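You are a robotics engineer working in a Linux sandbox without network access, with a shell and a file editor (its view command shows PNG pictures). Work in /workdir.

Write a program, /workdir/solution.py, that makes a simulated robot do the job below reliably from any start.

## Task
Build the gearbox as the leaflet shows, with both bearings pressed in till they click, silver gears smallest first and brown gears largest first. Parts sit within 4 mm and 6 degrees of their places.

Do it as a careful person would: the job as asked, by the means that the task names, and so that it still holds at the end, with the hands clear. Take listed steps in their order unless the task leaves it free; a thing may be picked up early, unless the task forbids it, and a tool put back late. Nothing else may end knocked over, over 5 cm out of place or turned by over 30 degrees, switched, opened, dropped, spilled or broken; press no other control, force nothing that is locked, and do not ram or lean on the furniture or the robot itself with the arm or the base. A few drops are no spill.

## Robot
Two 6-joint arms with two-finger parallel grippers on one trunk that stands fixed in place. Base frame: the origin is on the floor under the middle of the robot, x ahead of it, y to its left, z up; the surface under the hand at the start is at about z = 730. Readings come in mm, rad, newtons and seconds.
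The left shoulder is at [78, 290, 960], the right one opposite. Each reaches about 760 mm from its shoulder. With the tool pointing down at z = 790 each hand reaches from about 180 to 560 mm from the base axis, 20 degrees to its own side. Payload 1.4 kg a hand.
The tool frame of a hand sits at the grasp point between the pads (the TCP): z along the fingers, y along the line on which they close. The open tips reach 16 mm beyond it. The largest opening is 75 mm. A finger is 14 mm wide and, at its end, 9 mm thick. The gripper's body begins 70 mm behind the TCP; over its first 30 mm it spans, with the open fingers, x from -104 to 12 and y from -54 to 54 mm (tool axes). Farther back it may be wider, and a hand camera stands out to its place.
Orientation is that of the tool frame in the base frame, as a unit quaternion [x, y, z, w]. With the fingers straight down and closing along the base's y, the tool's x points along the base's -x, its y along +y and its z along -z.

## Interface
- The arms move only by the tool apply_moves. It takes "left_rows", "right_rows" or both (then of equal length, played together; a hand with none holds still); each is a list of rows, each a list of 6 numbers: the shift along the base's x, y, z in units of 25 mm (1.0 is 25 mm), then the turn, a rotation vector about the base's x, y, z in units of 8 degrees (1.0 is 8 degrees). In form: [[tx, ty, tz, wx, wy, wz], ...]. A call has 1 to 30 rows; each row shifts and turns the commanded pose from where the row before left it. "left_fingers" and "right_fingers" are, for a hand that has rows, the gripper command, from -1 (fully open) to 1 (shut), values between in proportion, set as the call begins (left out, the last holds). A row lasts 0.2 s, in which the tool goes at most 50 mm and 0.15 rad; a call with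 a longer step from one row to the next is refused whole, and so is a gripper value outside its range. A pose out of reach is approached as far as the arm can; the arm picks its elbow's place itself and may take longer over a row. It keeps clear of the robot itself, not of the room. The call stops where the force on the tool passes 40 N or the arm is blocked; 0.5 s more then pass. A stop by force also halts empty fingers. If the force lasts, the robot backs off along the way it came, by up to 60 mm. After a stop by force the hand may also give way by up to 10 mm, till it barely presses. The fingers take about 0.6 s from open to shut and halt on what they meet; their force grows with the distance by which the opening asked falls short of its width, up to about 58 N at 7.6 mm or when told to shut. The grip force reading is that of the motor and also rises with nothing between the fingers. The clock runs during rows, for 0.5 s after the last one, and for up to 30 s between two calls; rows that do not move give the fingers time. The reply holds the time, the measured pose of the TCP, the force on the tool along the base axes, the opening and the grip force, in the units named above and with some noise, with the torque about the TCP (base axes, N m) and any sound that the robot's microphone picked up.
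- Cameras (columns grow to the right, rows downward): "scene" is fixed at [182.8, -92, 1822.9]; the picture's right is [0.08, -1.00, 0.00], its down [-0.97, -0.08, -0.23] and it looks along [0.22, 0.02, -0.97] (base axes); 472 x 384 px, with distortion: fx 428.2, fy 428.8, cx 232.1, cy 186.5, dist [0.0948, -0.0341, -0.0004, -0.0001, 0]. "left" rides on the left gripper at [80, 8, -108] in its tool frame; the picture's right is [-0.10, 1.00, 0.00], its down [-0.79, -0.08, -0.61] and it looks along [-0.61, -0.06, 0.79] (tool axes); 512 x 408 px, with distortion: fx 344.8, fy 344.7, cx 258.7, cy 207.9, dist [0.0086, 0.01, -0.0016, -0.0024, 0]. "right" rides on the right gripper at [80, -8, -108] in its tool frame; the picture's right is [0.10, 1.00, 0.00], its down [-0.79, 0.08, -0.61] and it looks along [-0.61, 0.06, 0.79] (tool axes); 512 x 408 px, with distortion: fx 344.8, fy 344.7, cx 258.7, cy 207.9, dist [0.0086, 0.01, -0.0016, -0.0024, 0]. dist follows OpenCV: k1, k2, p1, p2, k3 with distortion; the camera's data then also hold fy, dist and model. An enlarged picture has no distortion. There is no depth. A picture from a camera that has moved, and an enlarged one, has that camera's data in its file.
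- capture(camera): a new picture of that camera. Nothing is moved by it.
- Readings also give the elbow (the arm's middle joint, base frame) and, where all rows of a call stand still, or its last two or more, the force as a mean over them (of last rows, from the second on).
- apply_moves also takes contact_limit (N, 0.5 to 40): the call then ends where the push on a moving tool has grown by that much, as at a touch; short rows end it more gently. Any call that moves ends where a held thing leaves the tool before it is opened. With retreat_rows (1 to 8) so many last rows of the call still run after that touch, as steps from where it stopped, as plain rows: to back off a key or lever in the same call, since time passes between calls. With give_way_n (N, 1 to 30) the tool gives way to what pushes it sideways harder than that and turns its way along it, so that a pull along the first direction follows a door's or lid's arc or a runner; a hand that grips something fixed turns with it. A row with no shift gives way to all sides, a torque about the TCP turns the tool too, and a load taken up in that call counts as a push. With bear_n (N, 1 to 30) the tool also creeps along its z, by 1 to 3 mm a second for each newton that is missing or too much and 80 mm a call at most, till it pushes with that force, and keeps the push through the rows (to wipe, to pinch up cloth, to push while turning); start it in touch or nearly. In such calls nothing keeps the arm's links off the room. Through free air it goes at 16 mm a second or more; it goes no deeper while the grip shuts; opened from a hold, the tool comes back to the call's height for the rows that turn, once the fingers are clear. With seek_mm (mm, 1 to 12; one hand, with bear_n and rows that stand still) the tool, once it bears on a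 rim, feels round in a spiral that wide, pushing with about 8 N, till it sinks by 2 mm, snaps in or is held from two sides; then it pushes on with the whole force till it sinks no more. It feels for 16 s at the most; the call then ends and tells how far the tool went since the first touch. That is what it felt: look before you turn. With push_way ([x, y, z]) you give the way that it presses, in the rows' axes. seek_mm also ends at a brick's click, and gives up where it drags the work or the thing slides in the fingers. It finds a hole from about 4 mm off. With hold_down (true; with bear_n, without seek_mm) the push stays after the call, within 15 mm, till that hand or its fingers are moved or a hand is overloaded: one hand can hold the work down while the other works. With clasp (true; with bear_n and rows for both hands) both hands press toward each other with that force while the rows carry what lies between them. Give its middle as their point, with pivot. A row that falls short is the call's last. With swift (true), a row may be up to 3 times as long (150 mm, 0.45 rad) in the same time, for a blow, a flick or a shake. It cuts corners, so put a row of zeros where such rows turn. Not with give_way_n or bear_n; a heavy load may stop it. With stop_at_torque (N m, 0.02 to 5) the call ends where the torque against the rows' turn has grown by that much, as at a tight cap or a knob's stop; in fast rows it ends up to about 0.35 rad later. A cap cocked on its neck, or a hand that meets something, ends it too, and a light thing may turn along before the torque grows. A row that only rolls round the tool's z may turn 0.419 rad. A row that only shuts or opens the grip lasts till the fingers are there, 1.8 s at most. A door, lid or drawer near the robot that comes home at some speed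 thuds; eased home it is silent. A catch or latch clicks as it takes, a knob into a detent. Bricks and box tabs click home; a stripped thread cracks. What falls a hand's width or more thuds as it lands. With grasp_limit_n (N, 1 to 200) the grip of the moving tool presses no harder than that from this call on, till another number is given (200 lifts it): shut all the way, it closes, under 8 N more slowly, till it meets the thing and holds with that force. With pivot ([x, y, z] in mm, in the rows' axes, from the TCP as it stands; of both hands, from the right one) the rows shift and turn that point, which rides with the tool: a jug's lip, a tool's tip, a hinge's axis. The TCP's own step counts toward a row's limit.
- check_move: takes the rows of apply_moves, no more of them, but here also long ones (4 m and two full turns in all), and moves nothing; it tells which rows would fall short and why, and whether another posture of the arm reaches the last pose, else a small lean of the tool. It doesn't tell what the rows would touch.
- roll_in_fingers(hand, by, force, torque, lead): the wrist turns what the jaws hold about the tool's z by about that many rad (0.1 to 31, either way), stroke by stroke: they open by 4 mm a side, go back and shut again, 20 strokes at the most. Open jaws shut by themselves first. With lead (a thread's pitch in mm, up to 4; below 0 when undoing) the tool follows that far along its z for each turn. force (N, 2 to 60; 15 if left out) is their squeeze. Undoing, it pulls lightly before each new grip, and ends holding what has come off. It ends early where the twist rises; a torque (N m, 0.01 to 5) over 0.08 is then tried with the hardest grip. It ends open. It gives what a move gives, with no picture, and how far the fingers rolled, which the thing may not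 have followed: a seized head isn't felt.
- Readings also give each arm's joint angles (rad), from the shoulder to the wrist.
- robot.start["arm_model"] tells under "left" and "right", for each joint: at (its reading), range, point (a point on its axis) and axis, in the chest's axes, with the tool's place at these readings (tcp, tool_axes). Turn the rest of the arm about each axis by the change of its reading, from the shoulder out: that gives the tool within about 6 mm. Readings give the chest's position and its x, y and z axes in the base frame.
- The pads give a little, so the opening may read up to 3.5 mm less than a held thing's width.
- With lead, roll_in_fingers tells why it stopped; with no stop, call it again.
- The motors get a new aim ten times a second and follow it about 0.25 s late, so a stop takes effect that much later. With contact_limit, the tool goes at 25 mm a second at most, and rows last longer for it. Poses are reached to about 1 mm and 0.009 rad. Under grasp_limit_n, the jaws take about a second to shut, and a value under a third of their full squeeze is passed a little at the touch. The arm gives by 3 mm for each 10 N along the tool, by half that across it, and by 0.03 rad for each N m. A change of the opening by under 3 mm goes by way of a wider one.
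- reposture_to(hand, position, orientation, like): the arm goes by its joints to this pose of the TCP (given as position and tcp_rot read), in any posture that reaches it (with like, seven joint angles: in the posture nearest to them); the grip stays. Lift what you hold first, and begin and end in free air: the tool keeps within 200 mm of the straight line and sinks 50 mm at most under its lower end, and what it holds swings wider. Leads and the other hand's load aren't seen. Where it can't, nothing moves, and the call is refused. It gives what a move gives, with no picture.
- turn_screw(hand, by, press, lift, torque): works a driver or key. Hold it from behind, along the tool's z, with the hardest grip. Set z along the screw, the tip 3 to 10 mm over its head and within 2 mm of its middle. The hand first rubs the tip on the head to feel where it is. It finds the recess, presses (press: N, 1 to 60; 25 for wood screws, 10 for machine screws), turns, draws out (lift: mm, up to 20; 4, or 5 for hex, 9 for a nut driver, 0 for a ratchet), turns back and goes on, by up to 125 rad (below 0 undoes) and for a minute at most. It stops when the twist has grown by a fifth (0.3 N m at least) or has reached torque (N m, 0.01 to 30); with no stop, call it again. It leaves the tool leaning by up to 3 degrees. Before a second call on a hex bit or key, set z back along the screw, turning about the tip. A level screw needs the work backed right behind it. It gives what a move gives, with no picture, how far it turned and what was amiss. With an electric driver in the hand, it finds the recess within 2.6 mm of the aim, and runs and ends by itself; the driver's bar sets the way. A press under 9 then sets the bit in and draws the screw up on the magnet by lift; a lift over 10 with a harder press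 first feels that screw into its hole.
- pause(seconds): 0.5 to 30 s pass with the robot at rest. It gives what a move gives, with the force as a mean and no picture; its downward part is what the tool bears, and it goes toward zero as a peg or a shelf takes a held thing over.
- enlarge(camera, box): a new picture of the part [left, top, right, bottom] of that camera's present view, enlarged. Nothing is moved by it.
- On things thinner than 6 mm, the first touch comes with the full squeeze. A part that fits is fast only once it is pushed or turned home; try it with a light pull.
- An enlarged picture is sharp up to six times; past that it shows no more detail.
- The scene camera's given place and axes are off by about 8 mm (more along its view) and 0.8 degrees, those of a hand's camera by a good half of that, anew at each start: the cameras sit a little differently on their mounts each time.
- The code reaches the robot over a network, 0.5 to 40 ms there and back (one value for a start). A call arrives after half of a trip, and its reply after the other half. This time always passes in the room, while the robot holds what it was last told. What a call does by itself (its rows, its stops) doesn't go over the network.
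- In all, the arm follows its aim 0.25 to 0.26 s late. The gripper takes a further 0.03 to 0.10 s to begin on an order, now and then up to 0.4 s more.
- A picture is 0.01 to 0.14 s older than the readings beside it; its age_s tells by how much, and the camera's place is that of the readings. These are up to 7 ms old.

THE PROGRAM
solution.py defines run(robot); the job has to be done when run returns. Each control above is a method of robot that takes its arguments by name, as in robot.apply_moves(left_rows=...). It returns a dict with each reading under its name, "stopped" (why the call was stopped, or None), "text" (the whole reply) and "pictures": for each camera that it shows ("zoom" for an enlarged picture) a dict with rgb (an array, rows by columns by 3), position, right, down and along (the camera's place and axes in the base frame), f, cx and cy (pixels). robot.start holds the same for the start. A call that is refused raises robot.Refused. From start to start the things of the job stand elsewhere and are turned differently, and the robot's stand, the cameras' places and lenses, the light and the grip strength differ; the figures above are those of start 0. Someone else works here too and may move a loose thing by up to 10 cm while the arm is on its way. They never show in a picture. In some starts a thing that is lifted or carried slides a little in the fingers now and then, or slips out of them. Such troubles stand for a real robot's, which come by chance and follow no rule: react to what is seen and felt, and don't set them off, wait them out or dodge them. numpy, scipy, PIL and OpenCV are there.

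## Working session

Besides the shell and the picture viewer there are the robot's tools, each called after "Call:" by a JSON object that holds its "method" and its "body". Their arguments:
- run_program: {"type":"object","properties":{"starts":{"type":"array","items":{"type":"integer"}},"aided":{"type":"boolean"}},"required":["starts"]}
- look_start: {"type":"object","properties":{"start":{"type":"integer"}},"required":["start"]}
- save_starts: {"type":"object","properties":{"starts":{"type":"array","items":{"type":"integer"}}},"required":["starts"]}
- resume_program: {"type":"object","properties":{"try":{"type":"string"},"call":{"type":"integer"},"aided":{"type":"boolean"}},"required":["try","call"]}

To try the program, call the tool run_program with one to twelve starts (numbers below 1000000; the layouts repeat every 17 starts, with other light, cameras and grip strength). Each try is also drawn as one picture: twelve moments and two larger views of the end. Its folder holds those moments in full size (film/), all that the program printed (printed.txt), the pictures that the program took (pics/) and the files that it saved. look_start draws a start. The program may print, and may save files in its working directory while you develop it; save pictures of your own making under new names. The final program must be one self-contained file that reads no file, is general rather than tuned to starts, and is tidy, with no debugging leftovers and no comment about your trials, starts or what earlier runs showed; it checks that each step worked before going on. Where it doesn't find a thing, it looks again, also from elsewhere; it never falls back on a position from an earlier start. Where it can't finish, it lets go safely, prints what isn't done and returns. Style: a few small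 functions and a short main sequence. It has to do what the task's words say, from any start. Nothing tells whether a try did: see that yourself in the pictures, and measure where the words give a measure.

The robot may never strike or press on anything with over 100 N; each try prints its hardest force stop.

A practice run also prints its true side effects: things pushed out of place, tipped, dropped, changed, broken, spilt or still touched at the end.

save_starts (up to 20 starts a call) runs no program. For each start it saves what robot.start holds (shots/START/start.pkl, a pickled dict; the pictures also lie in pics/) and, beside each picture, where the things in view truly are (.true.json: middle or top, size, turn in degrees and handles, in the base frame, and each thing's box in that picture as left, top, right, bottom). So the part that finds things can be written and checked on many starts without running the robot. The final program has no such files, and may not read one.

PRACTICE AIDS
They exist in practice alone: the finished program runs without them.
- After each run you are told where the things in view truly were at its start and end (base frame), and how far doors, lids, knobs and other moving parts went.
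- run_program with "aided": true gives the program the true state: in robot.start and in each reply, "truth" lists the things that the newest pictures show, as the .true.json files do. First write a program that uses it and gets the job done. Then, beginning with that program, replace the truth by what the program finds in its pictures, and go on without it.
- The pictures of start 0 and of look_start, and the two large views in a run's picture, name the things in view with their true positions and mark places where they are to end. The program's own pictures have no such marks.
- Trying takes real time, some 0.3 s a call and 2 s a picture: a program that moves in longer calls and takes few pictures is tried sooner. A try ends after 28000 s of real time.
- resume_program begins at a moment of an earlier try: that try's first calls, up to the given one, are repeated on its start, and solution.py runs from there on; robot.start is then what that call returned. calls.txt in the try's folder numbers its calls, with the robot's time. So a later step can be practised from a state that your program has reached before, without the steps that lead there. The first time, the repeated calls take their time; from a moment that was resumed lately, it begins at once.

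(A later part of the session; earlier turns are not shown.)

```bash
cd /workdir; cat src/a_head.py src/b_models.py
```

```text
"""Builds the gearbox: bearings, shafts, gears and bridge, in the leaflet's order.

Everything is found by fitting edge models to pictures of the hand cameras. The housing
serves as the gauge that tells how a hand truly stands. Lengths are in mm, angles in
degrees, poses are 4 x 4 matrices in the base frame.
"""
from functools import cached_property

import cv2
import numpy as np
from numpy.linalg import inv, norm
from scipy.spatial.transform import Rotation

TABLE = 730.0
SAFE = TABLE + 112          # whatever travels stays above this
HOPELESS = 500.0            # in planning, a cost of a few points is a liking; this much is a bar
UP = np.array([0.0, 0, 1])
RANDOM = np.random.default_rng(0)


class Setback(Exception):
    """A step did not work; it is tried again from a fresh look."""


class GiveUp(Exception):
    """The job can't be finished."""


class Lost(Setback):
    def __init__(self, part):
        super().__init__(f"the {part.name} is not where it should be")


# ---------------------------------------------------------------- poses

def pose(position=(0, 0, 0), rotation=(0, 0, 0)):
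    """Pose(s) from position(s) and rotation vector(s)."""
    position, rotation = np.broadcast_arrays(np.asarray(position, float), np.radians(rotation))
    result = np.tile(np.eye(4), position.shape[:-1] + (1, 1))
    matrices = Rotation.from_rotvec(rotation.reshape(-1, 3)).as_matrix()
    result[..., :3, :3] = matrices.reshape(result[..., :3, :3].shape)
    result[..., :3, 3] = position
    return result


def turn(axis, angle):
    return pose(rotation=np.multiply.outer(angle, np.eye(3)["xyz".index(axis)]))


DOWN = turn("y", 180)       # the tool with its fingers straight down


def rotation_of(poses):
    matrices = poses[..., :3, :3]
    return Rotation.from_matrix(matrices.reshape(-1, 3, 3)).as_rotvec(degrees=True).reshape(matrices.shape[:-1])


def angle_between(poses, other):
    return norm(rotation_of(poses @ inv(other)), axis=-1)


def carry(poses, points):
    """The points, given in the frame of the pose(s), in the outer frame."""
    moved = np.atleast_2d(points) @ np.swapaxes(poses[..., :3, :3], -1, -2) + poses[..., None, :3, 3]
    return moved if np.ndim(points) > 1 else moved[..., 0, :]


def nudged(poses, about, shift, rotation):
    """The pose(s) turned about a point and shifted, in the outer frame."""
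    return pose(about + shift, rotation) @ pose(-about) @ poses


def heading(vector):
    return np.degrees(np.arctan2(vector[..., 1], vector[..., 0]))


def tilt_of(placed):
    return np.degrees(np.arccos(np.clip(placed[..., 2, 2], -1, 1)))


def dot(vectors, others):
    return (vectors * others).sum(-1)


def unit(vectors):
    return vectors / (norm(vectors, axis=-1, keepdims=True) + 1e-12)


# ---------------------------------------------------------------- shapes
# An edge is a row of a point and the edge's direction there. A thing's edges come in groups,
# and a picture has to show them all for the thing to count as seen. A third group is mere texture.

def circle(radius, z, count, x=0.0, y=0.0):
    angle = np.arange(count) * 2 * np.pi / count
    cos, sin = np.cos(angle), np.sin(angle)
    return np.c_[x + radius * cos, y + radius * sin, 0 * cos + z, -sin, cos, 0 * cos]


def line(start, end, count):
    start, span = np.array(start, float), np.subtract(end, start)
    return np.c_[start + np.outer((np.arange(count) + 0.5) / count, span), np.tile(unit(span), (count, 1))]


def front(edges):
    return edges[edges[:, 0] > 0.2 * abs(edges[:, 1])]


def carry_edges(poses, edges):
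    points = carry(poses, edges[:, :3])
    return np.concatenate([points, carry(poses, edges[:, :3] + edges[:, 3:]) - points], -1).reshape(-1, 6)


class Thing:
    """Something that can be seen. Its frame has the origin under its middle and z up."""
    round = True            # it may stand at any turn about its z
    period = 720.0          # after this turn about its z it looks the same
    colour = None           # "brown", "silver", "shiny" or "red", judged at self.patches
    good = 0.55             # the least score that counts as seen
    shade = 0.0             # how much less will do where it stands steeply, with its face in the shade
    shown = 0.75            # the share of it that a picture should hold
    curved = 1.0            # how much straight edges count against a spot being its middle
    steepest = 0.4          # the least cosine between its z and the line to the eye at which to search for it
    doubt = 2.5             # the tilt that a picture can't be sure of
    grip_height = 4.5       # where the fingertips come to lie on it
    leeway = 2.5            # how exactly they must lie there
    spare = 4.3             # how much higher they may lie where there is no room beside it
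    depth = 0.0             # how far they reach on past that place
    entry = 0.0             # the height over its seat at which it is lined up
    caught = 5.0            # the height over its seat under which it may be let go
    lowered = 2.0           # the height over its seat down to which the hand must be free
    roll = np.eye(4)        # the frame in its own in which it is gripped, with z toward the hand

    def __init__(self, name, radius, height, seat=(0, 0, 0)):
        self.name, self.radius, self.height, self.seat = name, radius, height, pose(seat)
        self.middle = np.array([0, 0, height / 2])
        self.size = radius
        self.guides = np.zeros((1, 3))
        self.pose, self.score, self.last_place = None, 0.0, None
        self.placed = self.fitted = False       # let go at its seat; seen to sit there
        self.in_the_way = False                 # it has to be moved before its turn comes
        self.steps, self.tried = 0, []          # steps spent on it; tool poses at which it could not be taken
        self.detour = 14.0      # the cost of setting it down to take it anew

    @property
    def place(self):
        return carry(self.pose, self.middle)

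    @property
    def width(self):
        return 2 * self.radius

    @property
    def strayed(self):
        """Whether it has once got away, so that it may lean or stand in any way."""
        return self.last_place is not None

    @property
    def doubtful(self):
        return self.pose is None or not self.fitted and self.score < self.good + 0.2

    @cached_property
    def hull(self):
        return np.vstack(self.body())

    def lumps(self):
        return [carry(self.pose, lump) for lump in self.body()]

    def marks(self):
        """The points of it at which something else might be seen by mistake."""
        return carry(self.pose, np.vstack([self.patches, self.middle]))

    def clearance(self, poses):
        """How far its lowest point is above the table, at each pose."""
        return (poses[..., 2, :3] @ self.hull.T).min(-1) + poses[..., 2, 3] - TABLE

    def forget(self):
        if self.pose is not None:
            self.last_place, self.pose, self.placed = self.place, None, False

    def turned_like(self, placed, other):
        """The pose, turned about its own z to match the other pose as far as the shape allows."""
        angle = heading((inv(placed) @ other)[:3, 0])
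        return placed @ turn("z", angle if self.round else 180 * round(angle / 180))

    def holds(self, height=None, skew=0):
        """For each turn and each way of holding it, the tool's pose with the fingertips at that height."""
        slants, offsets = np.array(self.ways(), float).T
        tips = np.c_[np.clip(slants / 5, -4, 3) * (not self.depth), 0 * slants, 0 * slants + 16 - self.depth]
        places = np.c_[offsets, 0 * slants, 0 * slants + (height or self.grip_height)]
        turns = turn("z", np.arange(0, 360, 10) if self.round else np.array([90, 270]))
        turns = self.roll @ turns
        return turns[:, None] @ pose(places) @ turn("x", skew) @ turn("y", -slants) @ DOWN @ pose(-tips)

    def ways(self):
        """The slant between its z and the fingers, and how far past its middle the fingertips lie."""
        steep = [(slant, -6) for slant in (-42, -54, -66, -78, -90)]
        return steep + [(slant, 0) for slant in range(-30, 41, 5)] + [(slant, 2.5) for slant in (44.5, 48, 51)]

    def measure(self, holds):
        """The slant and the offset of these holds."""
        slants = np.degrees(np.arctan2(-holds[..., 2, 0], -holds[..., 2, 2]))
        return slants, norm(carry(holds, (0, 0, 16 - self.depth))[..., :2], axis=-1)

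    def rise(self, placed):
        """How far the fingertips must rise from their hold to be clear of it."""
        top = carry(placed, self.hull)[:, 2].max()
        return top - carry(placed, (0, 0, self.grip_height))[2] + 8

    def hold_cost(self, holds):
        """How ill it would go into its seat from these holds."""
        slants, offsets = self.measure(holds)
        return (slants / 14) ** 2 + (offsets / self.size * 6) ** 2

    def steadied(self, seen, like):
        """The seen pose with the other pose's z, if the two differ by less than a picture can tell."""
        axis = np.degrees(np.cross(seen[:3, 2], like[:3, 2]))
        close = seen[:3, 2] @ like[:3, 2] > np.cos(np.radians(self.doubt))
        return nudged(seen, carry(seen, (0, 0, self.height)), 0, axis) if close else seen

    def lays(self, slant):
        """The ways to set it down on the origin from a hold of this slant. If aslant, it falls flat by itself."""
        tilt = min(-slant - 15, 60) if slant < -35 else 0
        return [pose((0, 0, self.radius * np.sin(np.radians(tilt))), (0, tilt, 0))]

    def cosine(self, sights):
        """How squarely it is seen, for each sight: a direction to the eye in its own frame."""
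        return sights[..., 2].clip(-1, 1)

    def visible(self, group, sights):
        """Which edges of a group show, for each sight."""
        on_side = self.round & (self.outline[group][:, 2] < 0.8 * self.height)
        return (sights[:, 2:] > self.steepest - 0.35) & ~(on_side & (sights[:, 2:] > 0.62))

    def overall(self, shares, sights):
        """One score from the shares of its groups of edges that a picture shows."""
        return np.prod(shares, 0) ** (1 / len(shares))

    def facing(self, poses, eye):
        """The same poses, with x as nearly toward the eye as the shape allows."""
        return poses @ turn("z", self.period * np.round(heading(carry(inv(poses), eye)) / self.period))

    def rests(self, grain):
        """Batches of random ways in which it may be turned on spots whose edges run along these headings."""
        count = len(grain)
        tilts = [RANDOM.uniform(0, 35, count) * (RANDOM.random(count) < 0.5)]
        tilts += [RANDOM.uniform(35, 115, count).clip(0, 90) for _ in range(3 * self.strayed)]
        return [turn("z", RANDOM.uniform(0, 360, count)) @ turn("x", tilt) @ turn("z", 7 * grain) for tilt in tilts]

    def resting(self, poses, floor):
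        """How likely it is that it rests at these poses, on something of this height."""
        odd = 0 if self.strayed else self.odd_tilt(poses)
        return 1 / (1 + ((self.clearance(poses) - floor - 3) / 28) ** 4 + (odd / 45) ** 4)

    def odd_tilt(self, poses):
        return tilt_of(poses)

    def body(self):
        """Convex lumps of points that enclose it."""
        return [np.vstack([circle(self.radius, z, 16)[:, :3] for z in (0, self.height)])]


class Bearing(Thing):
    colour, good, shade, doubt, period = "red", 0.65, 0.1, 6.5, 0.1

    def __init__(self, name, radius, height, seat):
        super().__init__(name, radius, height, seat)
        side = [line((0, y, 0.5), (0, y, 0.8 * height), 10) for y in (radius, -radius)]
        side.append(front(circle(radius, 0.5, 60)))
        rings = [circle(share * radius, height, 40) for share in (0.98, 0.577, 0.845, 0.436)]
        self.outline = [np.vstack(rings[:2] + side), np.vstack(rings[2:])]
        self.patches = circle(0.71 * radius, height, 24)[:, :3]
        self.grip_height, self.leeway, self.spare = 0.48 * height, 0.17 * height, 0.2 * height
        self.entry, self.lowered, self.caught = 35 - seat[2], 27.5 - seat[2], 29.5 - seat[2]


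class Gear(Thing):
    shade = 0.14

    def __init__(self, name, teeth, seat):
        pitch = 0.8 * teeth
        super().__init__(name, pitch - 0.6, 13.0, seat)
        self.colour = "brown" if "brown" in name else "silver"
        bore = 11.0 if self.colour == "brown" else 8.85
        root, tip, face = pitch - 2.3, pitch + 0.75, 11.5
        tooth = np.vstack([line((root, 1.75 * side, face), (tip, 0.66 * side, face), 4)[1:3] for side in (1, -1)]
                          + [circle(tip, face, 1), circle(root, face, 2 * teeth)[1:2]])
        ridge = np.vstack([line((tip, y, 2), (tip, y, 11), 4) for y in (0.66, -0.66)] + [circle(tip, 2, 1)])
        self.period = 360 / teeth
        turns = turn("z", np.arange(teeth) * self.period)
        hub = [circle(bore + 2.85, 12.7, 36), circle(bore + 0.7, 12.9, 36), circle(bore, 11.2, 40)]
        self.outline = [np.vstack([carry_edges(turns, tooth), front(carry_edges(turns, ridge))]), np.vstack(hub)]
        self.patches = circle((bore + 1 + root) / 2, 12, 24)[:, :3]
        self.entry, self.lowered, self.caught = 97 - seat[2], max(64 - seat[2], 2), 70 - seat[2]


class Shaft(Thing):
    good, curved, steepest, period = 0.43, 0.0, -1, 0.1
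    grip_height, leeway, spare, depth, doubt = 47.0, 3.0, 2.0, 4.5, 0.0
    entry, caught = 24.0, 10.0

    def __init__(self, name, journal, spline, seat):
        super().__init__(name, spline, 78.0, seat)
        self.colour = "brown" if "brown" in name else "shiny"
        collar = spline + 3.1
        self.profile = np.array([(0, journal - 1.2), (1.2, journal), (20.7, journal), (20.71, collar),
                                 (23.4, collar), (23.41, spline), (61, spline), (63.4, spline - 1.85),
                                 (63.41, 5.6), (74.5, 5.6), (78, 2.95)])
        self.size = 22.0
        self.patches = line((0, 0, 25), (0, 0, 70), 24)[:, :3]
        rings = [circle(radius, z, int(3 * radius))
                 for z, radius in [(0.4, journal - 0.5), *np.delete(self.profile, (0, 1, 6), 0)]]
        flanks = [line((0, side * radius, low), (0, side * radius, high), count) for side in (1, -1)
                  for radius, low, high, count in ((journal, 2, 20, 10), (spline, 24, 61, 20), (5.6, 64, 74, 8))]
        ribs = carry_edges(turn("z", np.linspace(-50, 50, 17)), line((spline, 0, 27), (spline, 0, 58), 5))
        self.outline = [np.vstack(rings), np.vstack(flanks), ribs]
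        eyes = carry(turn("y", np.arange(0, 181, 5)), (0, 0, 250)) + self.middle
        self.showing = [np.array([self.unhidden(edges[:, :3], eye) for eye in eyes]) for edges in self.outline]

    def unhidden(self, points, eye):
        ray = points[:, None] + unit(eye - points)[:, None] * np.r_[0.5, 1:12, 12:60:2][:, None]
        return ~(norm(ray[..., :2], axis=-1) < np.interp(ray[..., 2], *self.profile.T, 0, 0) - 0.4).any(1)

    def visible(self, group, sights):
        shown = self.showing[group][np.round(np.degrees(np.arccos(self.cosine(sights))) / 5).astype(int)]
        return shown * (abs(sights[:, 2:]) < 0.97)

    def overall(self, shares, sights):
        """Any streaks fit its flanks and ribs, so its rings have to show too, the more so end on."""
        return super().overall(shares, sights) * np.minimum(shares[0] / (0.25 + 0.22 * sights[:, 2] ** 2), 1) ** 1.5

    def rests(self, grain):
        spreads = (6, 30, 30) if self.strayed else (6,)
        return [turn("z", grain)] + [turn("z", grain) @ turn("y", RANDOM.normal(90, s, len(grain))) for s in spreads]

    def ways(self):
        return [(slant, 0) for slant in np.r_[-120:-70:10, -55, -51, 5:61:5, 70:130:10]] + [(65, -2)]

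    def hold_cost(self, holds):
        slants = self.measure(holds)[0]
        return np.where(abs(slants - 4) < 64, np.minimum(((slants - 20) / 8) ** 2, abs(slants) / 12 + 1), 80)

    def lays(self, slant):
        return [np.eye(4), pose((-39, 0, self.radius + 4.7)) @ turn("y", 94)]

    def odd_tilt(self, poses):
        return np.minimum(3 * tilt_of(poses), 1.6 * abs(tilt_of(poses) - 90))

    def body(self):
        return [np.vstack([circle(radius, z, 12)[:, :3] for z, radius in self.profile[index:index + 2]])
                for index in (1, 3, 5)] + [np.vstack([circle(5.6, z, 12)[:, :3] for z in (63, 78)])]


class Bridge(Thing):
    round, colour, shown, curved = False, "silver", 0.6, 0.0
    grip_height, entry = 4.0, 19.0
    HOLES = ((-78, 4.6), (-21.6, 6.3), (21.6, 6.3), (78, 4.6))

    def __init__(self, name, seat):
        super().__init__(name, 9.0, 12.0, seat)
        self.size, self.guides = 55.0, np.array([(0, -60, 0), (0, 60, 0)])
        rings = [circle(radius, z, count, y=y) for y, bore in self.HOLES
                 for radius, z, count in ((13.95, 12, 32), (bore + 1.6, 12, 20), (bore, 10.1, 20))]
        sides = [line((x, start, 10.8), (x, end, 10.8), 10)
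                 for x in (-8.6, 8.6) for start, end in ((-66, -34), (-9, 9), (34, 66))]
        steps = np.vstack([line((x, side * y, 1.5), (x, side * y, 10.5), 5) for side in (1, -1)
                           for x, y in ((9, 10.9), (9, 32.3), (9, 67.3), (0.5, 91.8))])
        face, steps = np.vstack(rings + sides), np.vstack([steps, steps * (-1, 1, 1, 1, 1, 1)])
        edges = np.vstack([face, face * (1, 1, -1, 1, 1, 1) + (0, 0, 12, 0, 0, 0), steps])
        self.outline = [edges[edges[:, 1] < 0], edges[edges[:, 1] > 0], steps]
        self.patches = np.array([(0, y, 7) for y in (-60, -50, -40, -4, 4, 40, 50, 60)], float)

    def marks(self):
        return carry(self.pose, line((0, -90, 6), (0, 90, 6), 15)[:, :3])

    def cosine(self, sights):
        return norm(sights[..., ::2], axis=-1).clip(0, 1)

    def visible(self, group, sights):
        """The edges of the face toward the eye and, seen from aside, those of the side toward it."""
        x, _, z, _, _, across = self.outline[group].T
        on_face = (across == 0) & (np.sign(z - 6) * sights[:, 2:] > 0.2 * abs(sights[:, :1]))
        return on_face | ((across > 0) | (abs(x) > 8.5)) & (np.sign(x) * sights[:, :1] > abs(sights[:, 2:]))

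    def overall(self, shares, sights):
        """Seen from aside it is little more than two streaks, so the steps between them have to show too."""
        aside = abs(sights[:, 0]) > 1.5 * abs(sights[:, 2])
        return super().overall(shares[:2], sights) * np.minimum(shares[2] / 0.4, 1) ** aside

    @property
    def edgewise(self):
        """1 or -1 if it stands on one of its long sides, else 0."""
        return np.sign(self.pose[2, 0]) * (abs(self.pose[2, 0]) > self.pose[2, 2])

    @property
    def roll(self):
        return nudged(np.eye(4), self.middle, 0, (0, 90 * self.edgewise, 0))

    @property
    def width(self):
        return self.height if self.edgewise else super().width

    def ways(self):
        return [(slant, offset) for slant in range(-30, 46, 5) for offset in (0, 50, -50)]

    def hold_cost(self, holds):
        return np.full(holds.shape[:-2], 80) if self.edgewise else super().hold_cost(holds)

    def lays(self, slant):
        return [nudged(np.eye(4), self.middle, 8 * UP * abs(self.edgewise), (0, -45 * self.edgewise, 0))]

    def rests(self, grain):
        kinds = [(0, 0, 0)] + [(0, 12, 15), (0, 25, 30), (90, 8, 5), (90, 20, 25)] * self.strayed
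        leans = [RANDOM.normal((0, roll), spreads, (len(grain), 2)).T for roll, *spreads in kinds]
        return [turn("z", grain + 90) @ turn("x", pitch) @ turn("y", roll) for pitch, roll in leans]

    def body(self):
        bar = np.array([(x, y, z) for x in (-9, 9) for y in (-78, 78) for z in (1, 11)], float)
        return [bar] + [np.vstack([circle(14, z, 12, y=y)[:, :3] for z in (0, 12)]) for y, _ in self.HOLES]


class Housing(Thing):
    round, good, shown = False, 0.5, 0.3
    BOSSES = [(side * x, y) for x, y in ((56.4, 0), (34.6, 84), (41.8, -84.1)) for side in (1, -1)]
    WALLS = ((58.16, 98.2, 0.672), (52.27, 91.62, 0.617))
    POCKETS = ((21.6, 18), (-21.6, 24))

    def __init__(self):
        super().__init__("housing", 75.0, 40.0)
        parts = []
        for side in (1, -1):
            parts += [line((74.3 * side, -112, 8), (74.3 * side, 112, 8), 30),
                      line((-72, 114.2 * side, 8), (72, 114.2 * side, 8), 20),
                      circle(7.3, 8, 14, 63, 103.2 * side), circle(7.3, 8, 14, -63, 103.2 * side),
                      circle(6.9, 77, 20, y=78 * side), circle(2.5, 85.5, 10, y=78 * side)]
        for x, y in self.BOSSES:
            parts += [circle(7.2, 29.3, 14, x, y), circle(3.3, 29.3, 10, x, y)]
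        for wall in (self.wall(*shape) for shape in self.WALLS):
            parts.append(wall[norm(wall[:, None, :2] - self.BOSSES, axis=2).min(1) > 10])
        self.edges = np.vstack(parts + [circle(radius, 29.1, 40, y=y) for y, radius in self.POCKETS])
        self.fitted, self.score = True, 0.5

    def marks(self):
        return carry(self.pose, [(0, y, z) for y in (-78, 78) for z in (40, 55, 70)])

    def fence(self, x, y, margin, farthest=0):
        """The height of the other things on the table. They stand outside the parts' area, the tall ones far off.
        That area reaches to the side at least as far as given."""
        x, y = x - self.place[0], abs(y - self.place[1])
        beside, corner = np.maximum(x - 315, y - max(farthest, 410)), np.minimum(x - 170, y - 405)
        return TABLE + np.maximum(2.5 * (beside + margin), 20 * (corner + margin)).clip(0)

    def seen_from(self, eye):
        """Leaves out the edges that the wall hides from this point of its frame, and adds the flanks of the posts."""
        points = self.edges[:, :3]
        shares = (np.arange(13, 30, 4)[:, None] - points[:, 2]) / (eye[2] - points[:, 2])
        x, y, _ = np.moveaxis(points + shares[..., None] * (eye - points), -1, 0)
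        hidden = (points[:, 2] < 20) & (abs(x / (58 - 0.0665 * y)) ** 3 + abs(y / 98) ** 3 < 1).any(0)
        flanks = []
        for foot in np.array([(0, -78, 0), (0, 78, 0)]):
            across = np.cross(unit(eye - foot - 60 * UP), UP)
            flanks += [line(foot + radius * unit(across) + low * UP, foot + radius * unit(across) + high * UP,
                            int(0.6 * (high - low) * norm(across) ** 4))
                       for radius, low, high in ((7, 30, 76), (-7, 30, 76), (4, 77, 84), (-4, 77, 84))]
        self.outline = [np.vstack([self.edges[~hidden]] + flanks)]

    @staticmethod
    def wall(width, length, power):
        """Evenly spaced edges along the top of the egg-shaped wall."""
        angle = np.linspace(0, 2 * np.pi, 2001)
        y = length * np.sign(np.sin(angle)) * abs(np.sin(angle)) ** power
        x = (width - 0.0665 * y) * np.sign(np.cos(angle)) * abs(np.cos(angle)) ** power
        way = np.r_[0, np.cumsum(np.hypot(np.diff(x), np.diff(y)))]
        even = np.linspace(0, way[-1], 481)
        points = np.c_[np.interp(even, way, x), np.interp(even, way, y), 0 * even + 29.1]
        return np.c_[points[1::3], unit(points[2::3] - points[:-1:3])]

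    def rests(self, grain):
        return [pose(rotation=RANDOM.normal(0, (3, 3, 6), (len(grain), 3)))]

    def body(self):
        def prism(ring, top):
            return np.vstack([np.c_[ring[:, :2], 0 * ring[:, 0] + z] for z in (0, top)])
        plate = np.array([(75, 115), (-75, 115), (-75, -115), (75, -115)])
        wall = np.stack([self.wall(*shape)[::5] for shape in self.WALLS], 1)
        posts = ([(x, y, 7.2, 30) for x, y in self.BOSSES] + [(x, y, 7.3, 15) for x in (-63, 63) for y in (-103, 103)]
                 + [(0, y, radius, 29.5) for y, radius in self.POCKETS] + [(0, -78, 7, 87), (0, 78, 7, 87)])
        return ([prism(plate, 8)] + [prism(np.vstack(piece), 30) for piece in zip(wall, np.roll(wall, 1, 0))]
                + [prism(circle(radius, 0, 12, x, y), top) for x, y, radius, top in posts])


class Fingers(Thing):
    """The outline of both fingers as their camera sees it, in the tool frame."""
    round, good, steepest = False, 0.7, -1
    CORNERS = np.array([(-34.9, 0, -24.6), (-7.3, 0.2, 16), (5.3, 0.1, 16.1), (6.2, 2.7, 16.2),
                        (6.3, 7.6, -11.9), (7.5, 18.8, -41)])

    def __init__(self, opening):
        super().__init__("fingers", 40.0, 0.0)
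        corners = self.CORNERS + (0, opening / 2, 0)
        one = np.vstack([line(corners[i], corners[i + 1], count) for i, count in enumerate((20, 10, 6, 24, 20))])
        self.outline = [one, one * (1, -1, 1, 1, -1, 1)]


def leaflet_parts():
    """The parts in the order in which they go in, each with its place in the housing."""
    small, large = 21.6, -21.6
    return [Bearing("small bearing", 14, 8, (0, small, 26)), Bearing("large bearing", 20, 12, (0, large, 22)),
            Shaft("silver shaft", 5.7, 8.2, (0, small, 13)), Shaft("brown shaft", 8.1, 10.1, (0, large, 13)),
            Gear("large brown gear", 34, (0, large, 37)), Gear("small silver gear", 20, (0, small, 37)),
            Gear("medium brown gear", 30, (0, large, 50)), Gear("medium silver gear", 24, (0, small, 50)),
            Gear("small brown gear", 25, (0, large, 63)), Gear("large silver gear", 29, (0, small, 63)),
            Bridge("bridge", (0, 0, 77))]
```

```bash
cd /workdir; cat src/c_vision.py src/d_arm.py
```

```text
# ---------------------------------------------------------------- seeing

def sample(image, u, v):
    return cv2.remap(image, u.astype(np.float32), v.astype(np.float32), cv2.INTER_LINEAR)


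class View:
    """One enlarged picture, with the pose of its camera."""

    def __init__(self, picture, camera):
        self.rgb, self.f, self.camera = np.ascontiguousarray(picture["rgb"]), picture["f"], camera
        self.lens = np.array([[self.f, 0, picture["cx"], 0], [0, self.f, picture["cy"], 0], [0, 0, 1, 0]])
        image = cv2.GaussianBlur(np.sqrt(self.rgb.astype(np.float32) / 255 + 0.02), (0, 0), 1.0)
        self.slope = gx, gy = cv2.Sobel(image, -1, 1, 0, scale=1 / 8), cv2.Sobel(image, -1, 0, 1, scale=1 / 8)
        power = (gx * gx + gy * gy).mean(2) + 1e-12
        soft = sum(cv2.GaussianBlur(slope, (0, 0), 3) ** 2 for slope in self.slope).mean(2)
        crisp = np.maximum(power - soft, 0)
        self.faint = float(np.clip(2 * np.sqrt(np.quantile(power, 0.4)), 0.003, 0.006))
        self.field = np.dstack([(gx * gx - gy * gy).mean(2), (2 * gx * gy).mean(2), power])
        self.field *= (crisp / (crisp + self.faint ** 2) / power)[..., None]
        self.hide([])

    @property
    def eye(self):
        return self.camera[:3, 3]

    def hide(self, lumps):
        """Leaves out what these convex lumps cover."""
        self.shown = np.ones(self.rgb.shape[:2], np.float32)
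        for lump in lumps:
            hull = cv2.convexHull(self.pixels(lump).clip(-9999, 9999).astype(np.int32))
            cv2.fillConvexPoly(self.shown, hull, 0)
        self.shown = cv2.erode(self.shown, np.ones((7, 7)), borderValue=0)
        field = self.field * self.shown[..., None]
        self.levels = [np.dstack([cv2.GaussianBlur(field[..., :2], (0, 0), blur), self.shown])
                       for blur in (3.0, 1.5, 0.3)]

    def pixels(self, points):
        image = carry(self.lens @ inv(self.camera), points)
        return image[..., :2] / np.maximum(image[..., 2:], 1)

    def on_plane(self, pixels, z):
        rays = np.c_[(pixels - self.lens[:2, 2]) / self.f, np.ones(len(pixels))] @ self.camera[:3, :3].T
        return self.eye + rays * ((z - self.eye[2]) / np.minimum(rays[:, 2], -0.05))[:, None]

    def trace(self, edges, poses):
        """Pixel places and pixel directions of the edges, for each pose."""
        matrix = (self.lens @ inv(self.camera) @ poses).astype(np.float32)
        edges = edges.astype(np.float32)
        point, way = matrix[..., :3] @ edges[:, :3].T + matrix[..., 3:], matrix[..., :3] @ edges[:, 3:].T
        u, v = (point[:, axis] / np.maximum(point[:, 2], 1) for axis in (0, 1))
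        return u, v, way[:, 0] - u * way[:, 2], way[:, 1] - v * way[:, 2]

    def sights(self, thing, poses):
        """For each pose, the direction to the eye in the thing's frame."""
        return (unit(self.eye - carry(poses, thing.middle))[:, None] @ poses[:, :3, :3])[:, 0]

    def cosines(self, thing, poses):
        return thing.cosine(self.sights(thing, poses))

    def rate(self, thing, poses, level=2, most=400):
        """For each pose, how well the picture shows the thing's edges there, from 0 to 1."""
        poses = thing.facing(poses, self.eye)
        sights, shares = self.sights(thing, poses), []
        for group, edges in enumerate(thing.outline):
            chosen = RANDOM.permutation(len(edges))[:most // len(thing.outline)]
            visible = thing.visible(group, sights)[:, chosen]
            u, v, du, dv = self.trace(edges[chosen], poses)
            field = sample(self.levels[level], u, v) * visible[..., None]
            match = (field[..., 0] * (dv * dv - du * du) - field[..., 1] * 2 * du * dv) / (du * du + dv * dv + 1e-9)
            shares.append(match.sum(1) / np.maximum(field[..., 2].sum(1), thing.shown * visible.sum(1) + 1e-3))
        shares[2:] = [share + 0.3 * sights[:, 2] ** 6 for share in shares[2:]]      # little texture shows end on
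        return thing.overall(np.maximum(shares, 0.01), sights) if level else np.mean(shares, 0)

    def offsets(self, pixels, normals, reach):
        """How far along its normal the nearest clear edge lies from each pixel, and how sure that is."""
        steps = np.arange(-reach - 1, reach + 1.1, 0.5)
        u, v = (pixels[:, axis, None] + steps * normals[:, axis, None] for axis in (0, 1))
        gx, gy = (sample(slope, u, v) for slope in self.slope)
        nx, ny = normals[:, 0, None, None], normals[:, 1, None, None]
        across, along = norm(gx * nx + gy * ny, axis=2) / 1.73, norm(gy * nx - gx * ny, axis=2) / 1.73
        inner = across[:, 1:-1]
        peak = (inner > across[:, :-2]) & (inner >= across[:, 2:]) & (inner > 2 * along[:, 1:-1])
        merit = peak * inner / (inner + 0.01) * np.exp(-(steps[1:-1] / reach) ** 2)
        row, best = np.arange(len(pixels)), merit.argmax(1) + 1
        before, top, after = across[row, best - 1], across[row, best], across[row, best + 1]
        offset = steps[best] + 0.25 * (before - after) / np.minimum(before - 2 * top + after, -1e-9)
        weight = (merit.max(1) > 0) * top ** 2 / (top ** 2 + self.faint ** 2) * sample(self.shown, u, v).min(1)
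        return np.where(weight > 0, offset, 0), weight

    def snap(self, thing, placed, reaches=(3, 2, 2), stiffness=10.0):
        """Draws the thing's edges onto those of the picture; stiffness holds its turn back."""
        for reach in reaches:
            placed = thing.facing(placed, self.eye)
            sight = self.sights(thing, placed[None])
            edges = np.vstack([edges[thing.visible(group, sight)[0]] for group, edges in enumerate(thing.outline[:2])])
            if len(edges) < 10:
                break
            u, v, du, dv = (values[0] for values in self.trace(edges, placed[None]))
            normals = unit(np.c_[-dv, du])
            offset, weight = self.offsets(np.c_[u, v], normals, reach)
            local = carry(inv(self.camera) @ placed, edges[:, :3])
            pull = np.c_[normals, -(normals * local[:, :2]).sum(1) / local[:, 2]] * self.f / local[:, 2:]
            pull, about = pull @ self.camera[:3, :3].T, carry(placed, thing.middle)
            slope = np.c_[pull, np.cross(carry(placed, edges[:, :3]) - about, pull)]
            step = np.zeros(6)
            for _ in range(4):
                trust = weight / (1 + ((offset - slope @ step) / (0.3 * reach)) ** 2)
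                step = np.linalg.solve(slope.T @ (slope * trust[:, None]) + np.diag([0.01] * 3 + [stiffness] * 3),
                                       slope.T @ (trust * offset))
            placed = nudged(placed, about, step[:3], np.degrees(step[3:]))
        return placed

    def scatter(self, thing, poses, pixels):
        """The poses, each jolted so that the thing's edges move by about so many pixels."""
        about = carry(poses, thing.middle)
        ray = about - self.eye
        step = pixels * norm(ray[0]) / self.f
        noise = RANDOM.normal(size=(len(poses), 7)) * step * RANDOM.random((len(poses), 1))
        return nudged(poses, about, noise[:, :3] + ray * noise[:, 6:] / thing.size * 0.7,
                      np.degrees(noise[:, 3:6] / thing.size) * (1.6, 1.6, 1))

    def climb(self, thing, poses, rounds, likely):
        """Lets each guess climb to a better score, and thins them out from round to round."""
        for level, pixels, brood, keep in rounds:
            family = self.scatter(thing, np.repeat(poses, brood, 0), pixels)
            family[::brood] = poses
            scores = self.rate(thing, family, level, 120 + 60 * level) * likely(family)
            scores = scores.reshape(-1, brood)
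            poses = family[np.arange(len(poses)) * brood + scores.argmax(1)][np.argsort(-scores.max(1))[:keep]]
        return poses

    def fit(self, thing, poses, likely):
        """The best pose near these guesses, with its score first."""
        poses = poses[np.argsort(-self.rate(thing, poses, 0, 100))[:30]]
        poses = self.climb(thing, poses, ((0, 4, 20, 20), (1, 3, 25, 12), (1, 2, 40, 8), (1, 1.5, 40, 4)), likely)
        poses = np.array([self.snap(thing, guess, (4, 3, 2, 2)) for guess in poses])
        scores = self.rate(thing, poses)
        return scores.max(), poses[scores.argmax()]

    def follow(self, thing, placed, slack):
        """The score and pose of the thing, which should be within about slack mm of the given pose."""
        def likely(poses):
            """Seen from the side, a flatter outline would fit any streaks, so its tilt has to stay."""
            sideways = 1 - abs(self.cosines(thing, placed[None]))
            return 1 / (1 + (sideways * tilt_of(inv(placed) @ poses) / 12) ** 2)

        count = int(min(300 + 20 * slack ** 2, 5000))
        spread = RANDOM.normal(size=(count, 6)) * RANDOM.random((count, 1)) ** 0.5
        poses = nudged(placed, carry(placed, thing.middle), 0.7 * slack * spread[:, :3],
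                       min(slack * 15 / thing.size, 4) * spread[:, 3:])
        guesses = [self.fit(thing, poses, likely)[1], placed]
        guesses += [self.snap(thing, guess, (16, 12, 8, 5, 3, 2, 2)[2 * (slack < 8):]) for guess in guesses]
        scores = self.rate(thing, np.array(guesses), most=2000)
        best = np.argmax(scores * likely(np.array(guesses)))
        return scores[best], guesses[best]

    def colour_share(self, thing, poses):
        """For each pose, the share of the thing's face that has the thing's colour."""
        if thing.colour is None:
            return np.ones(len(poses))
        u, v = np.moveaxis(self.pixels(carry(poses, thing.patches)), -1, 0)
        red, green, blue = np.moveaxis(sample(self.rgb, u, v).astype(np.float32) + 1, -1, 0)
        yellowish = green - blue > 0.25 * (red - blue)
        brown = (blue < 0.45 * red) & (green < 0.7 * red) & yellowish
        is_red = (green < 0.62 * red) & ~yellowish
        shown = sample(self.shown, u, v)
        right = {"brown": brown, "red": is_red, "silver": blue > 0.6 * red, "shiny": ~brown & ~is_red}[thing.colour]
        return (right * shown).sum(1) / (shown.sum(1) + 0.5)

    def believes(self, thing, score, placed):
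        """Whether the thing is there. Seen from the side, its face mirrors too much to tell its colour."""
        cosine, steep = self.cosines(thing, placed[None])[0], thing.strayed and tilt_of(placed) > 40
        mirrors = (cosine < thing.steepest + 0.1 or steep and thing.colour == "silver"
                   or thing.steepest < 0 and score > 0.6)
        coloured = mirrors or self.colour_share(thing, placed[None])[0] > 0.5
        return coloured and cosine > thing.steepest - 0.2 and score + thing.shade * steep > thing.good

    def in_line(self, point, thing):
        """Whether the point lies on the thing, as the picture has it."""
        return norm(np.cross(thing.marks() - self.eye, unit(point - self.eye)), axis=1).min() < 12

    def spots(self, thing, count):
        """Random spots where edges are dense, and the heading along which the edges run there."""
        field = cv2.GaussianBlur(self.field, (0, 0), 9)
        busy = (field[..., 2] - thing.curved * norm(field[..., :2], axis=2)) * self.shown
        weight = np.maximum(busy - 0.12, 0).ravel() ** 2 + 1e-9
        v, u = np.divmod(RANDOM.choice(busy.size, count, p=weight / weight.sum()), busy.shape[1])
        grain = np.arctan2(field[v, u, 1], field[v, u, 0]) / 2
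        pixels, along = np.c_[u, v] + RANDOM.random((count, 2)), np.c_[-np.sin(grain), np.cos(grain)]
        return pixels, heading(self.on_plane(pixels + along, TABLE) - self.on_plane(pixels, TABLE))

    def candidates(self, thing, allowed, floor, count=8000):
        """Fits of the thing at rest so high over the table, each with its score."""
        def likely(poses):
            return thing.resting(poses, floor) * (self.cosines(thing, poses) > thing.steepest)

        pixels, grain = self.spots(thing, count)
        for rests in thing.rests(grain + RANDOM.normal(0, 4, count) + RANDOM.choice((0, 180), count)):
            middle = carry(rests, thing.middle)
            heights = middle[:, 2] - thing.clearance(rests) + floor + RANDOM.normal(3, 5 + floor / 10, count)
            poses = pose(self.on_plane(pixels, heights) - middle) @ rests
            able = (self.colour_share(thing, poses) > 0.3) & (likely(poses) > 0)
            poses = poses[able & allowed(thing, carry(poses, thing.middle), floor)]
            if not len(poses):
                continue
            poses = poses[np.argsort(-self.rate(thing, poses, 0, 60))]
            poses = poses[apart(thing, poses, 5)[:100]]
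            poses = self.climb(thing, poses, ((0, 5, 20, 50), (0, 4, 25, 30), (1, 3, 30, 20), (1, 3, 30, 12)), likely)
            for guess in poses[apart(thing, poses, 20)[:2]]:
                score, placed = self.fit(thing, self.scatter(thing, np.repeat(guess[None], 100, 0), 3), likely)
                if likely(placed[None])[0] > 0.3 and self.believes(thing, score + 0.1, placed):
                    yield score, placed

    def search(self, thing, allowed=lambda *_: True, floors=(0,)):
        """Likely poses of the thing, the best first, each with its score."""
        found = [find for floor in floors for find in self.candidates(thing, allowed, floor)]
        found.sort(key=lambda find: -find[0])
        return [found[index] for index in apart(thing, np.reshape([placed for _, placed in found], (-1, 4, 4)), 12)]


def apart(thing, poses, step):
    """The index of the first of the poses in each square of this size."""
    squares = np.floor(carry(poses, thing.middle)[:, :2] / step) @ (1, 1e4)
    return np.sort(np.unique(squares, return_index=True)[1])


# ---------------------------------------------------------------- an arm

DETAIL = 4.5                # pixels to the mm, at the most
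SLAB = (170, 893)           # x and z of the front edge of the trunk, on which the arms stand
BULK = np.array([(x, y, z, 0) for x in (-104, 12) for y in (-54, 54) for z in (-70, -100)]      # the hand, as balls
                + [(0, 54, -30, 0), (0, -54, -30, 0), (80, 0, -108, 0), (80, 0, -135, 0)]
                + [(-44, 0, -110, 55), (-44, 0, -167, 50)], float)
FINGER = ((16, -7, 8), (4, -28, 8), (-12, -44, 15), (-60, -80, 28))     # z, the x of its back, its thickness
TIPS = np.array([[0.0, 0, 12]])
MIDDLE = np.array([400, 0, TABLE])                      # of the work
DOUBTS = np.repeat([8, 3, 2, 1.5, 1], [3, 3, 1, 6, 3])  # how large each of the error_terms may be


def camera_pose(picture):
    result = pose(picture["position"])
    result[:3, :3] = Rotation.from_matrix(np.c_[picture["right"], picture["down"], picture["along"]]).as_matrix()
    return result


def hand_lumps(opening):
    """The fingers' sections, the gripper's body and its camera, as lumps of eight corners in the tool frame."""
    cuts = np.array([[(x, opening / 2 + y, z) for x in (back, 7) for y in (0, thick)] for z, back, thick in FINGER])
    body = [(x, y, z) for x in (-108, 16) for y in (-58, 58) for z in (-66, -130)]
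    faces = ((64, -102), (64, -142)), ((89, -102), (105, -122))
    camera = [(x, y, z) for face in faces for y in (-26, 26) for x, z in face]
    fingers = [np.vstack(ends) * (1, side, 1) for ends in zip(cuts, cuts[1:]) for side in (1, -1)]
    return fingers + [np.array(body, float), np.array(camera, float)]


class Arm:
    """One arm with its camera. Its readings are corrected by what the pictures have shown."""

    def __init__(self, robot, name):
        self.robot, self.name, self.reply = robot, name, robot.start
        self.side = 1 if name == "left" else -1
        self.base = np.array([60.0, 300.0 * self.side, 960.0])
        picture = robot.start["pictures"][name]
        self.f, self.centre = picture["f"], np.array([picture["cx"], picture["cy"]])
        self.read_camera = camera_pose(picture)
        self.mount = self.read_mount = inv(self.read_tool()) @ self.read_camera
        self.errors, self.doubts, self.rest_error = np.zeros(len(DOUBTS)), np.diag(DOUBTS ** 2), np.zeros(6)
        self.gauged, self.bumps = False, 0
        self.clicks = 0                         # bearings heard to snap in, less those heard to pop out
        self.held, self.grip = None, None       # the part in the fingers, and its pose in the tool frame
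        self.spoilt = False                     # whether this hold has had its chance

    def read_tool(self):
        rotation = Rotation.from_quat(self.reply[self.name + "_tcp_rot"]).as_rotvec(degrees=True)
        return pose(self.reply[self.name + "_position"], rotation)

    @property
    def opening(self):
        return self.reply[self.name + "_width"]

    @property
    def bears(self):
        """Whether the tool presses down harder than friction would explain."""
        return self.reply[self.name + "_force"][2] > 14

    @property
    def tool(self):
        return self.corrected(self.read_camera @ inv(self.mount))

    def corrected(self, tool, way=1):
        """Where the tool truly is at this reading or, the other way, what is read where it truly is."""
        return nudged(tool, tool[:3, 3], *np.split(way * (self.error_terms(tool) @ self.errors + self.rest_error), 2))

    def skeleton(self, tools):
        """The wrist's place, and the directions outward, to the left and along the link that carries it."""
        wrist = carry(tools, (-44, 0, -166.7))
        out = unit((wrist - self.base) * (1, 1, 0))
        left = np.cross(UP, out)
        return wrist, out, left, unit(np.cross(left, np.cross(tools[..., :3, 2], left)))

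    def bends(self, tools):
        """The span from the shoulder to that link, and the angles of the shoulder and the elbow in rad."""
        wrist, out, _, link = self.skeleton(tools)
        arm = wrist - 73.7 * link - self.base
        far, high = dot(arm, out) - 20, arm[..., 2]
        span = np.hypot(far, high)
        bend = np.arccos(np.clip((span ** 2 - 264 ** 2 - 252.2 ** 2) / (2 * 264 * 252.2), -1, 1))
        return span, np.arctan2(far, high) - np.arctan2(252.2 * np.sin(bend), 264 + 252.2 * np.cos(bend)), bend

    def error_terms(self, tool):
        """How the tool is shifted and turned by errors in the arm's stand, its joints' zeros and its camera's mount."""
        wrist, out, left, link = self.skeleton(tool)
        tcp, own, shoulder, lean = tool[:3, 3], tool[:3, :3].T, self.base + 20 * out, self.bends(tool)[1]
        elbow = shoulder + 264 * (np.sin(lean) * out + np.cos(lean) * UP)
        axes = [(MIDDLE, UP), (self.base, UP), (shoulder, left), (elbow, left), (wrist - 73.7 * link, left),
                (wrist, np.cross(left, link)), (wrist, own[2])] + [(tcp, axis) for axis in own]
        turns = [np.r_[np.radians(np.cross(axis, tcp - point)), axis] for point, axis in axes]
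        return np.vstack([np.c_[np.vstack([np.eye(3), own]), np.zeros((6, 3))]] + turns).T

    def learn(self, true_tool):
        """A step of a Kalman filter for the errors. What they don't explain holds till the arm travels on."""
        read = self.read_camera @ inv(self.mount)
        terms, error = self.error_terms(read), np.r_[(true_tool - read)[:3, 3], rotation_of(true_tool @ inv(read))]
        gain = self.doubts @ terms.T @ inv(terms @ self.doubts @ terms.T + np.diag([4] * 3 + [0.3] * 3))
        self.errors = self.errors + gain @ (error - terms @ self.errors)
        self.doubts = self.doubts - gain @ terms @ self.doubts
        self.rest_error = error - terms @ self.errors

    def strain(self, tools):
        """How near the joints are to their ends, and the hand to the trunk: 0 is easy, above 1 is out of reach."""
        tools = nudged(tools, MIDDLE, -self.errors[:3], -self.errors[6] * UP)
        (_, out, left, link), (span, shoulder, bend) = self.skeleton(tools), self.bends(tools)
        x, z, ahead = tools[..., :3, 0], tools[..., :3, 2], np.cross(left, link)
        nod = np.pi - np.arctan2(dot(z, out), -z[..., 2]) - shoulder - bend - 0.24
        roll = np.arctan2(dot(np.cross(ahead, x), z), dot(ahead, x))
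        beyond = carry(tools, BULK[:, :3])[..., ::2] - SLAB
        gap = (norm(np.maximum(beyond, 0), axis=-1) + np.minimum(beyond.max(-1), 0) - BULK[:, 3]).min(-1)
        return np.max([(span - 470) / 44, (200 - span) / 60, (abs(nod) - 1.3) / 0.2, (abs(roll) - 1.5) / 0.48,
                       (shoulder - 1.6) / 0.4, (-0.5 - shoulder) / 0.5, (abs(dot(z, left)) - 0.5) / 0.45,
                       (38 - gap) / 30, 0 * span], axis=0)

    def send(self, rows, **options):
        """Plays rows given in mm and degrees, and notices a part that has slipped out. Tells what stopped them."""
        rows = (np.array(rows, float) / ((25,) * 3 + (8,) * 3)).tolist()
        self.note(self.robot.apply_moves(**{self.name + "_rows": rows}, **options))
        part = self.held
        if part and self.opening < 0.4 * part.width:
            self.open(part.width + 14)
            raise Lost(part)
        return self.reply["stopped"]

    def note(self, reply):
        """Takes over the readings and the sounds of a reply."""
        self.reply = reply
        self.read_camera = self.read_tool() @ self.read_mount
        heard = reply["text"].partition("heard:")[2].partition("\n")[0]
        self.clicks += heard.count("snap") - heard.count("pop")

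    def rest(self, seconds):
        self.note(self.robot.pause(seconds=seconds))

    def polar(self, tool):
        """The tool's heading, distance and height from the arm's base, and three angles of its wrist."""
        spoke = tool[:3, 3] - self.base
        wrist = Rotation.from_matrix((turn("z", -heading(spoke)) @ tool @ DOWN)[:3, :3]).as_euler("YXZ", degrees=True)
        return np.r_[heading(spoke), norm(spoke[:2]), spoke[2], wrist]

    def from_polar(self, values):
        angle, far, high, pitch, side, roll = np.transpose(values)
        spoke = pose(self.base) @ turn("z", angle) @ pose(np.stack([far, 0 * far, high], -1))
        return spoke @ turn("y", pitch) @ turn("x", side) @ turn("z", roll) @ DOWN

    def arc(self, target, dip, count):
        """Poses on an arc round the arm's base to the target. It swings while it is drawn in, and rises early.
        Half way, it is drawn in farther by the dip."""
        start, end = (self.polar(self.corrected(tool, -1)) for tool in (self.tool, target))
        outward, upward = np.sign(end - start)[1:3]
        bow = 0.9 * np.array([outward, -outward, upward] + [-outward] * 3) * (end - start) - (0, 4 * dip, 0, 0, 0, 0)
        share = (1 - np.cos(np.linspace(0, np.pi, count + 1)))[:, None] / 2
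        return self.from_polar(start + share * (end - start) + share * (1 - share) * bow)

    def move(self, target, pace=1.0, dip=0):
        """Goes along the arc to the target in as few rows as the pace allows."""
        for count in range(1, 200):
            path = self.arc(target, dip, count)
            rows = np.c_[np.diff(path[:, :3, 3], axis=0), rotation_of(path[1:] @ inv(path[:-1]))]
            if norm(rows[:, :3], axis=1).max() < 42 * pace and norm(rows[:, 3:], axis=1).max() < 8.3:
                break
        for first in range(0, count, 30):
            if self.send(rows[first:first + 30]):
                self.bumps += 1
                raise (Setback if self.bumps < 4 else GiveUp)(f"the {self.name} arm was stopped on its way")

    def travel(self, target, pace=1.0):
        """A move through free air, after which the arm has come to rest. Tells whether it got there."""
        stretched = max(self.strain(target), self.strain(self.tool)) > 0.6
        self.rest_error = np.zeros(6)
        for leeway in (12, 25):
            dip = min((0, 20, 40), key=lambda dip: max(self.strain(self.arc(target, dip, 20)).max(), 0.6) + dip / 500)
            self.move(target, pace * (0.5 if stretched else 1), dip)
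            self.rest(2.0 if stretched else 0.5)
            if norm((target - self.tool)[:3, 3]) < leeway:
                return True
        return False

    def nudge(self, goal, limit=14, exact=False):
        """A slow move, which ends at a touch. An exact one always arrives from the same side,
        so that the friction in the joints always holds the tool back alike."""
        loop = np.r_[4 * self.skeleton(goal)[2] + 8 * UP, 0, 0, 0] * exact
        step = np.r_[(goal - self.tool)[:3, 3], rotation_of(goal @ inv(self.tool))] + loop
        count = int(min(max(norm(step[:3]) / 4.5, norm(step[3:]) / 3) + 1, 26))
        self.send([step / count] * count + [0 * loop, 0 * loop, -loop / 2, -loop / 2] * exact, contact_limit=limit)
        if self.strain(self.tool) > 0.6:
            self.rest(1.5)

    def touch_down(self, level):
        """Sinks in small steps till the tool, which should come to a stand near this level, sinks no more."""
        heights = [np.inf] * 4
        while len(heights) < 20 and heights[-1] > level - 12:
            self.send([(0, 0, -1.5, 0, 0, 0)] * 2, contact_limit=7)
            heights.append(self.tool[2, 3])
            steps = 4 if heights[-1] > level + 8 else 2
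            if heights[-1 - steps] - heights[-1] < 1.2 * steps or self.bears and steps == 2:
                return

    def bear_down(self, force, **options):
        self.send(np.zeros((10, 6)), bear_n=force, push_way=[0, 0, -1], **options)

    def open(self, opening):
        if self.held:
            self.held.pose, self.held = self.tool @ self.grip, None
        self.send(np.zeros((3, 6)), **{self.name + "_fingers": max(1 - opening / 37.5, -1)})

    def shut(self, part):
        """Grips the part, which the pads centre and square."""
        grip = inv(self.tool) @ part.pose
        pinch, axis = carry(grip @ part.roll, (0, 0, part.grip_height)), (grip @ part.roll)[:3, 2]
        square = np.degrees(np.cross(axis, unit(axis * (1, 0, 1))))
        self.held, self.grip, self.spoilt = part, nudged(grip, pinch, pinch * (0, -1, 0), square), False
        self.send(np.zeros((5, 6)), **{self.name + "_fingers": 1})
        if not -4 < self.opening - part.width < 0.4:
            self.open(part.width + 14)
            raise Setback(f"the fingers did not shut on the {part.name} alone")

    def held_lumps(self, tool):
        return [carry(tool @ self.grip, lump) for lump in self.held.body()] if self.held else []

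    def lumps(self):
        *fingers, body, _ = hand_lumps(self.opening)
        return [carry(self.tool, lump) for lump in fingers + [body[::2]]] + self.held_lumps(self.tool)

    def park(self):
        home = self.from_polar(np.array([45.0 * self.side, 200, 40, 0, 0, 0]))
        if norm((home - self.tool)[:3, 3]) > 40:
            self.move(home)

    def view_poses(self, point, distance, swing, pitch):
        """Tool poses from which the camera has the point in the free half of its picture, and how ill each suits."""
        aside, lean, extra = np.reshape(np.meshgrid(range(-60, 61, 20), range(0, 50, 5), range(0, 200, 10)), (3, -1))
        tools = turn("z", heading(point - self.base) + swing + aside) @ turn("y", -lean) @ DOWN
        sight = unit(np.array([0, -0.3, 1])) @ self.mount[:3, :3].T
        ahead = np.outer(distance + extra, sight) + self.mount[:3, 3]
        tools[:, :3, 3] = point - dot(tools[:, :3, :3], ahead[:, None])
        back = carry(tools, self.mount[:3, 3]) - point
        past_trunk = point[0] + back[:, 0] * np.clip((SLAB[1] - point[2]) / back[:, 2], 0, 1) - SLAB[0]
        cost = abs(lean - pitch) + abs(aside) + extra / 3 + (30 - past_trunk).clip(0)
        return tools, cost + 1000 * (self.strain(tools) - 0.5).clip(0) + 1e4 * (tools[:, 2, 3] < SAFE + 16)

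    def sees(self, part, placed, grazing=0.17):
        """Whether the part, at this pose, is in the camera's picture and not seen too much from the side."""
        local = inv(self.tool @ self.mount) @ placed
        sight = unit(carry(local, part.middle))
        inside = all(abs(sight[:2]) < (0.65 * sight[2], 0.52 * sight[2]))
        return inside and part.cosine(-sight @ local[:3, :3]) > part.steepest - grazing

    def look(self, points=None, width=100):
        """A picture of at least that width, enlarged round the points or else round the upper middle."""
        middle = np.array([256.0, 0])
        if points is not None:
            local = carry(inv(self.tool @ self.mount), points)
            pixels = local[:, :2] / np.maximum(local[:, 2:], 20) * self.f + self.centre
            middle = (pixels.min(0) + pixels.max(0)) / 2
            finest = 512 * self.f / DETAIL / local[:, 2].mean()
            width = min(max(*np.ptp(pixels, axis=0) * (1, 1.25), width, finest), 510)
        size = np.array([width, width / 1.25])
        corner = np.clip(middle - size / 2, 0, (512, 408) - size)
        picture = self.robot.enlarge(camera=self.name, box=np.r_[corner, corner + size].round().tolist())
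        picture = picture["pictures"]["zoom"]
        self.read_camera = camera_pose(picture)
        view = View(picture, self.tool @ self.mount)
        view.hide(self.lumps())
        return view

    def gauge_fingers(self):
        """Finds where the fingers truly are for the camera. Tells whether they were seen."""
        fingers = Fingers(self.opening)
        view = self.look(carry(self.tool, np.vstack(fingers.outline)[:, :3]))
        view.hide([])
        guesses = self.tool @ pose(RANDOM.normal(0, 4.5, (3000, 3)))
        guesses = guesses[np.argsort(-view.rate(fingers, guesses, 0))[:6]]
        fits = np.array([view.snap(fingers, guess, (8, 5, 3, 2, 2), 1e12) for guess in guesses])
        scores = view.rate(fingers, fits)
        if scores.max() > fingers.good:
            self.mount, self.gauged = inv(fits[scores.argmax()]) @ view.camera, True
        return self.gauged
```

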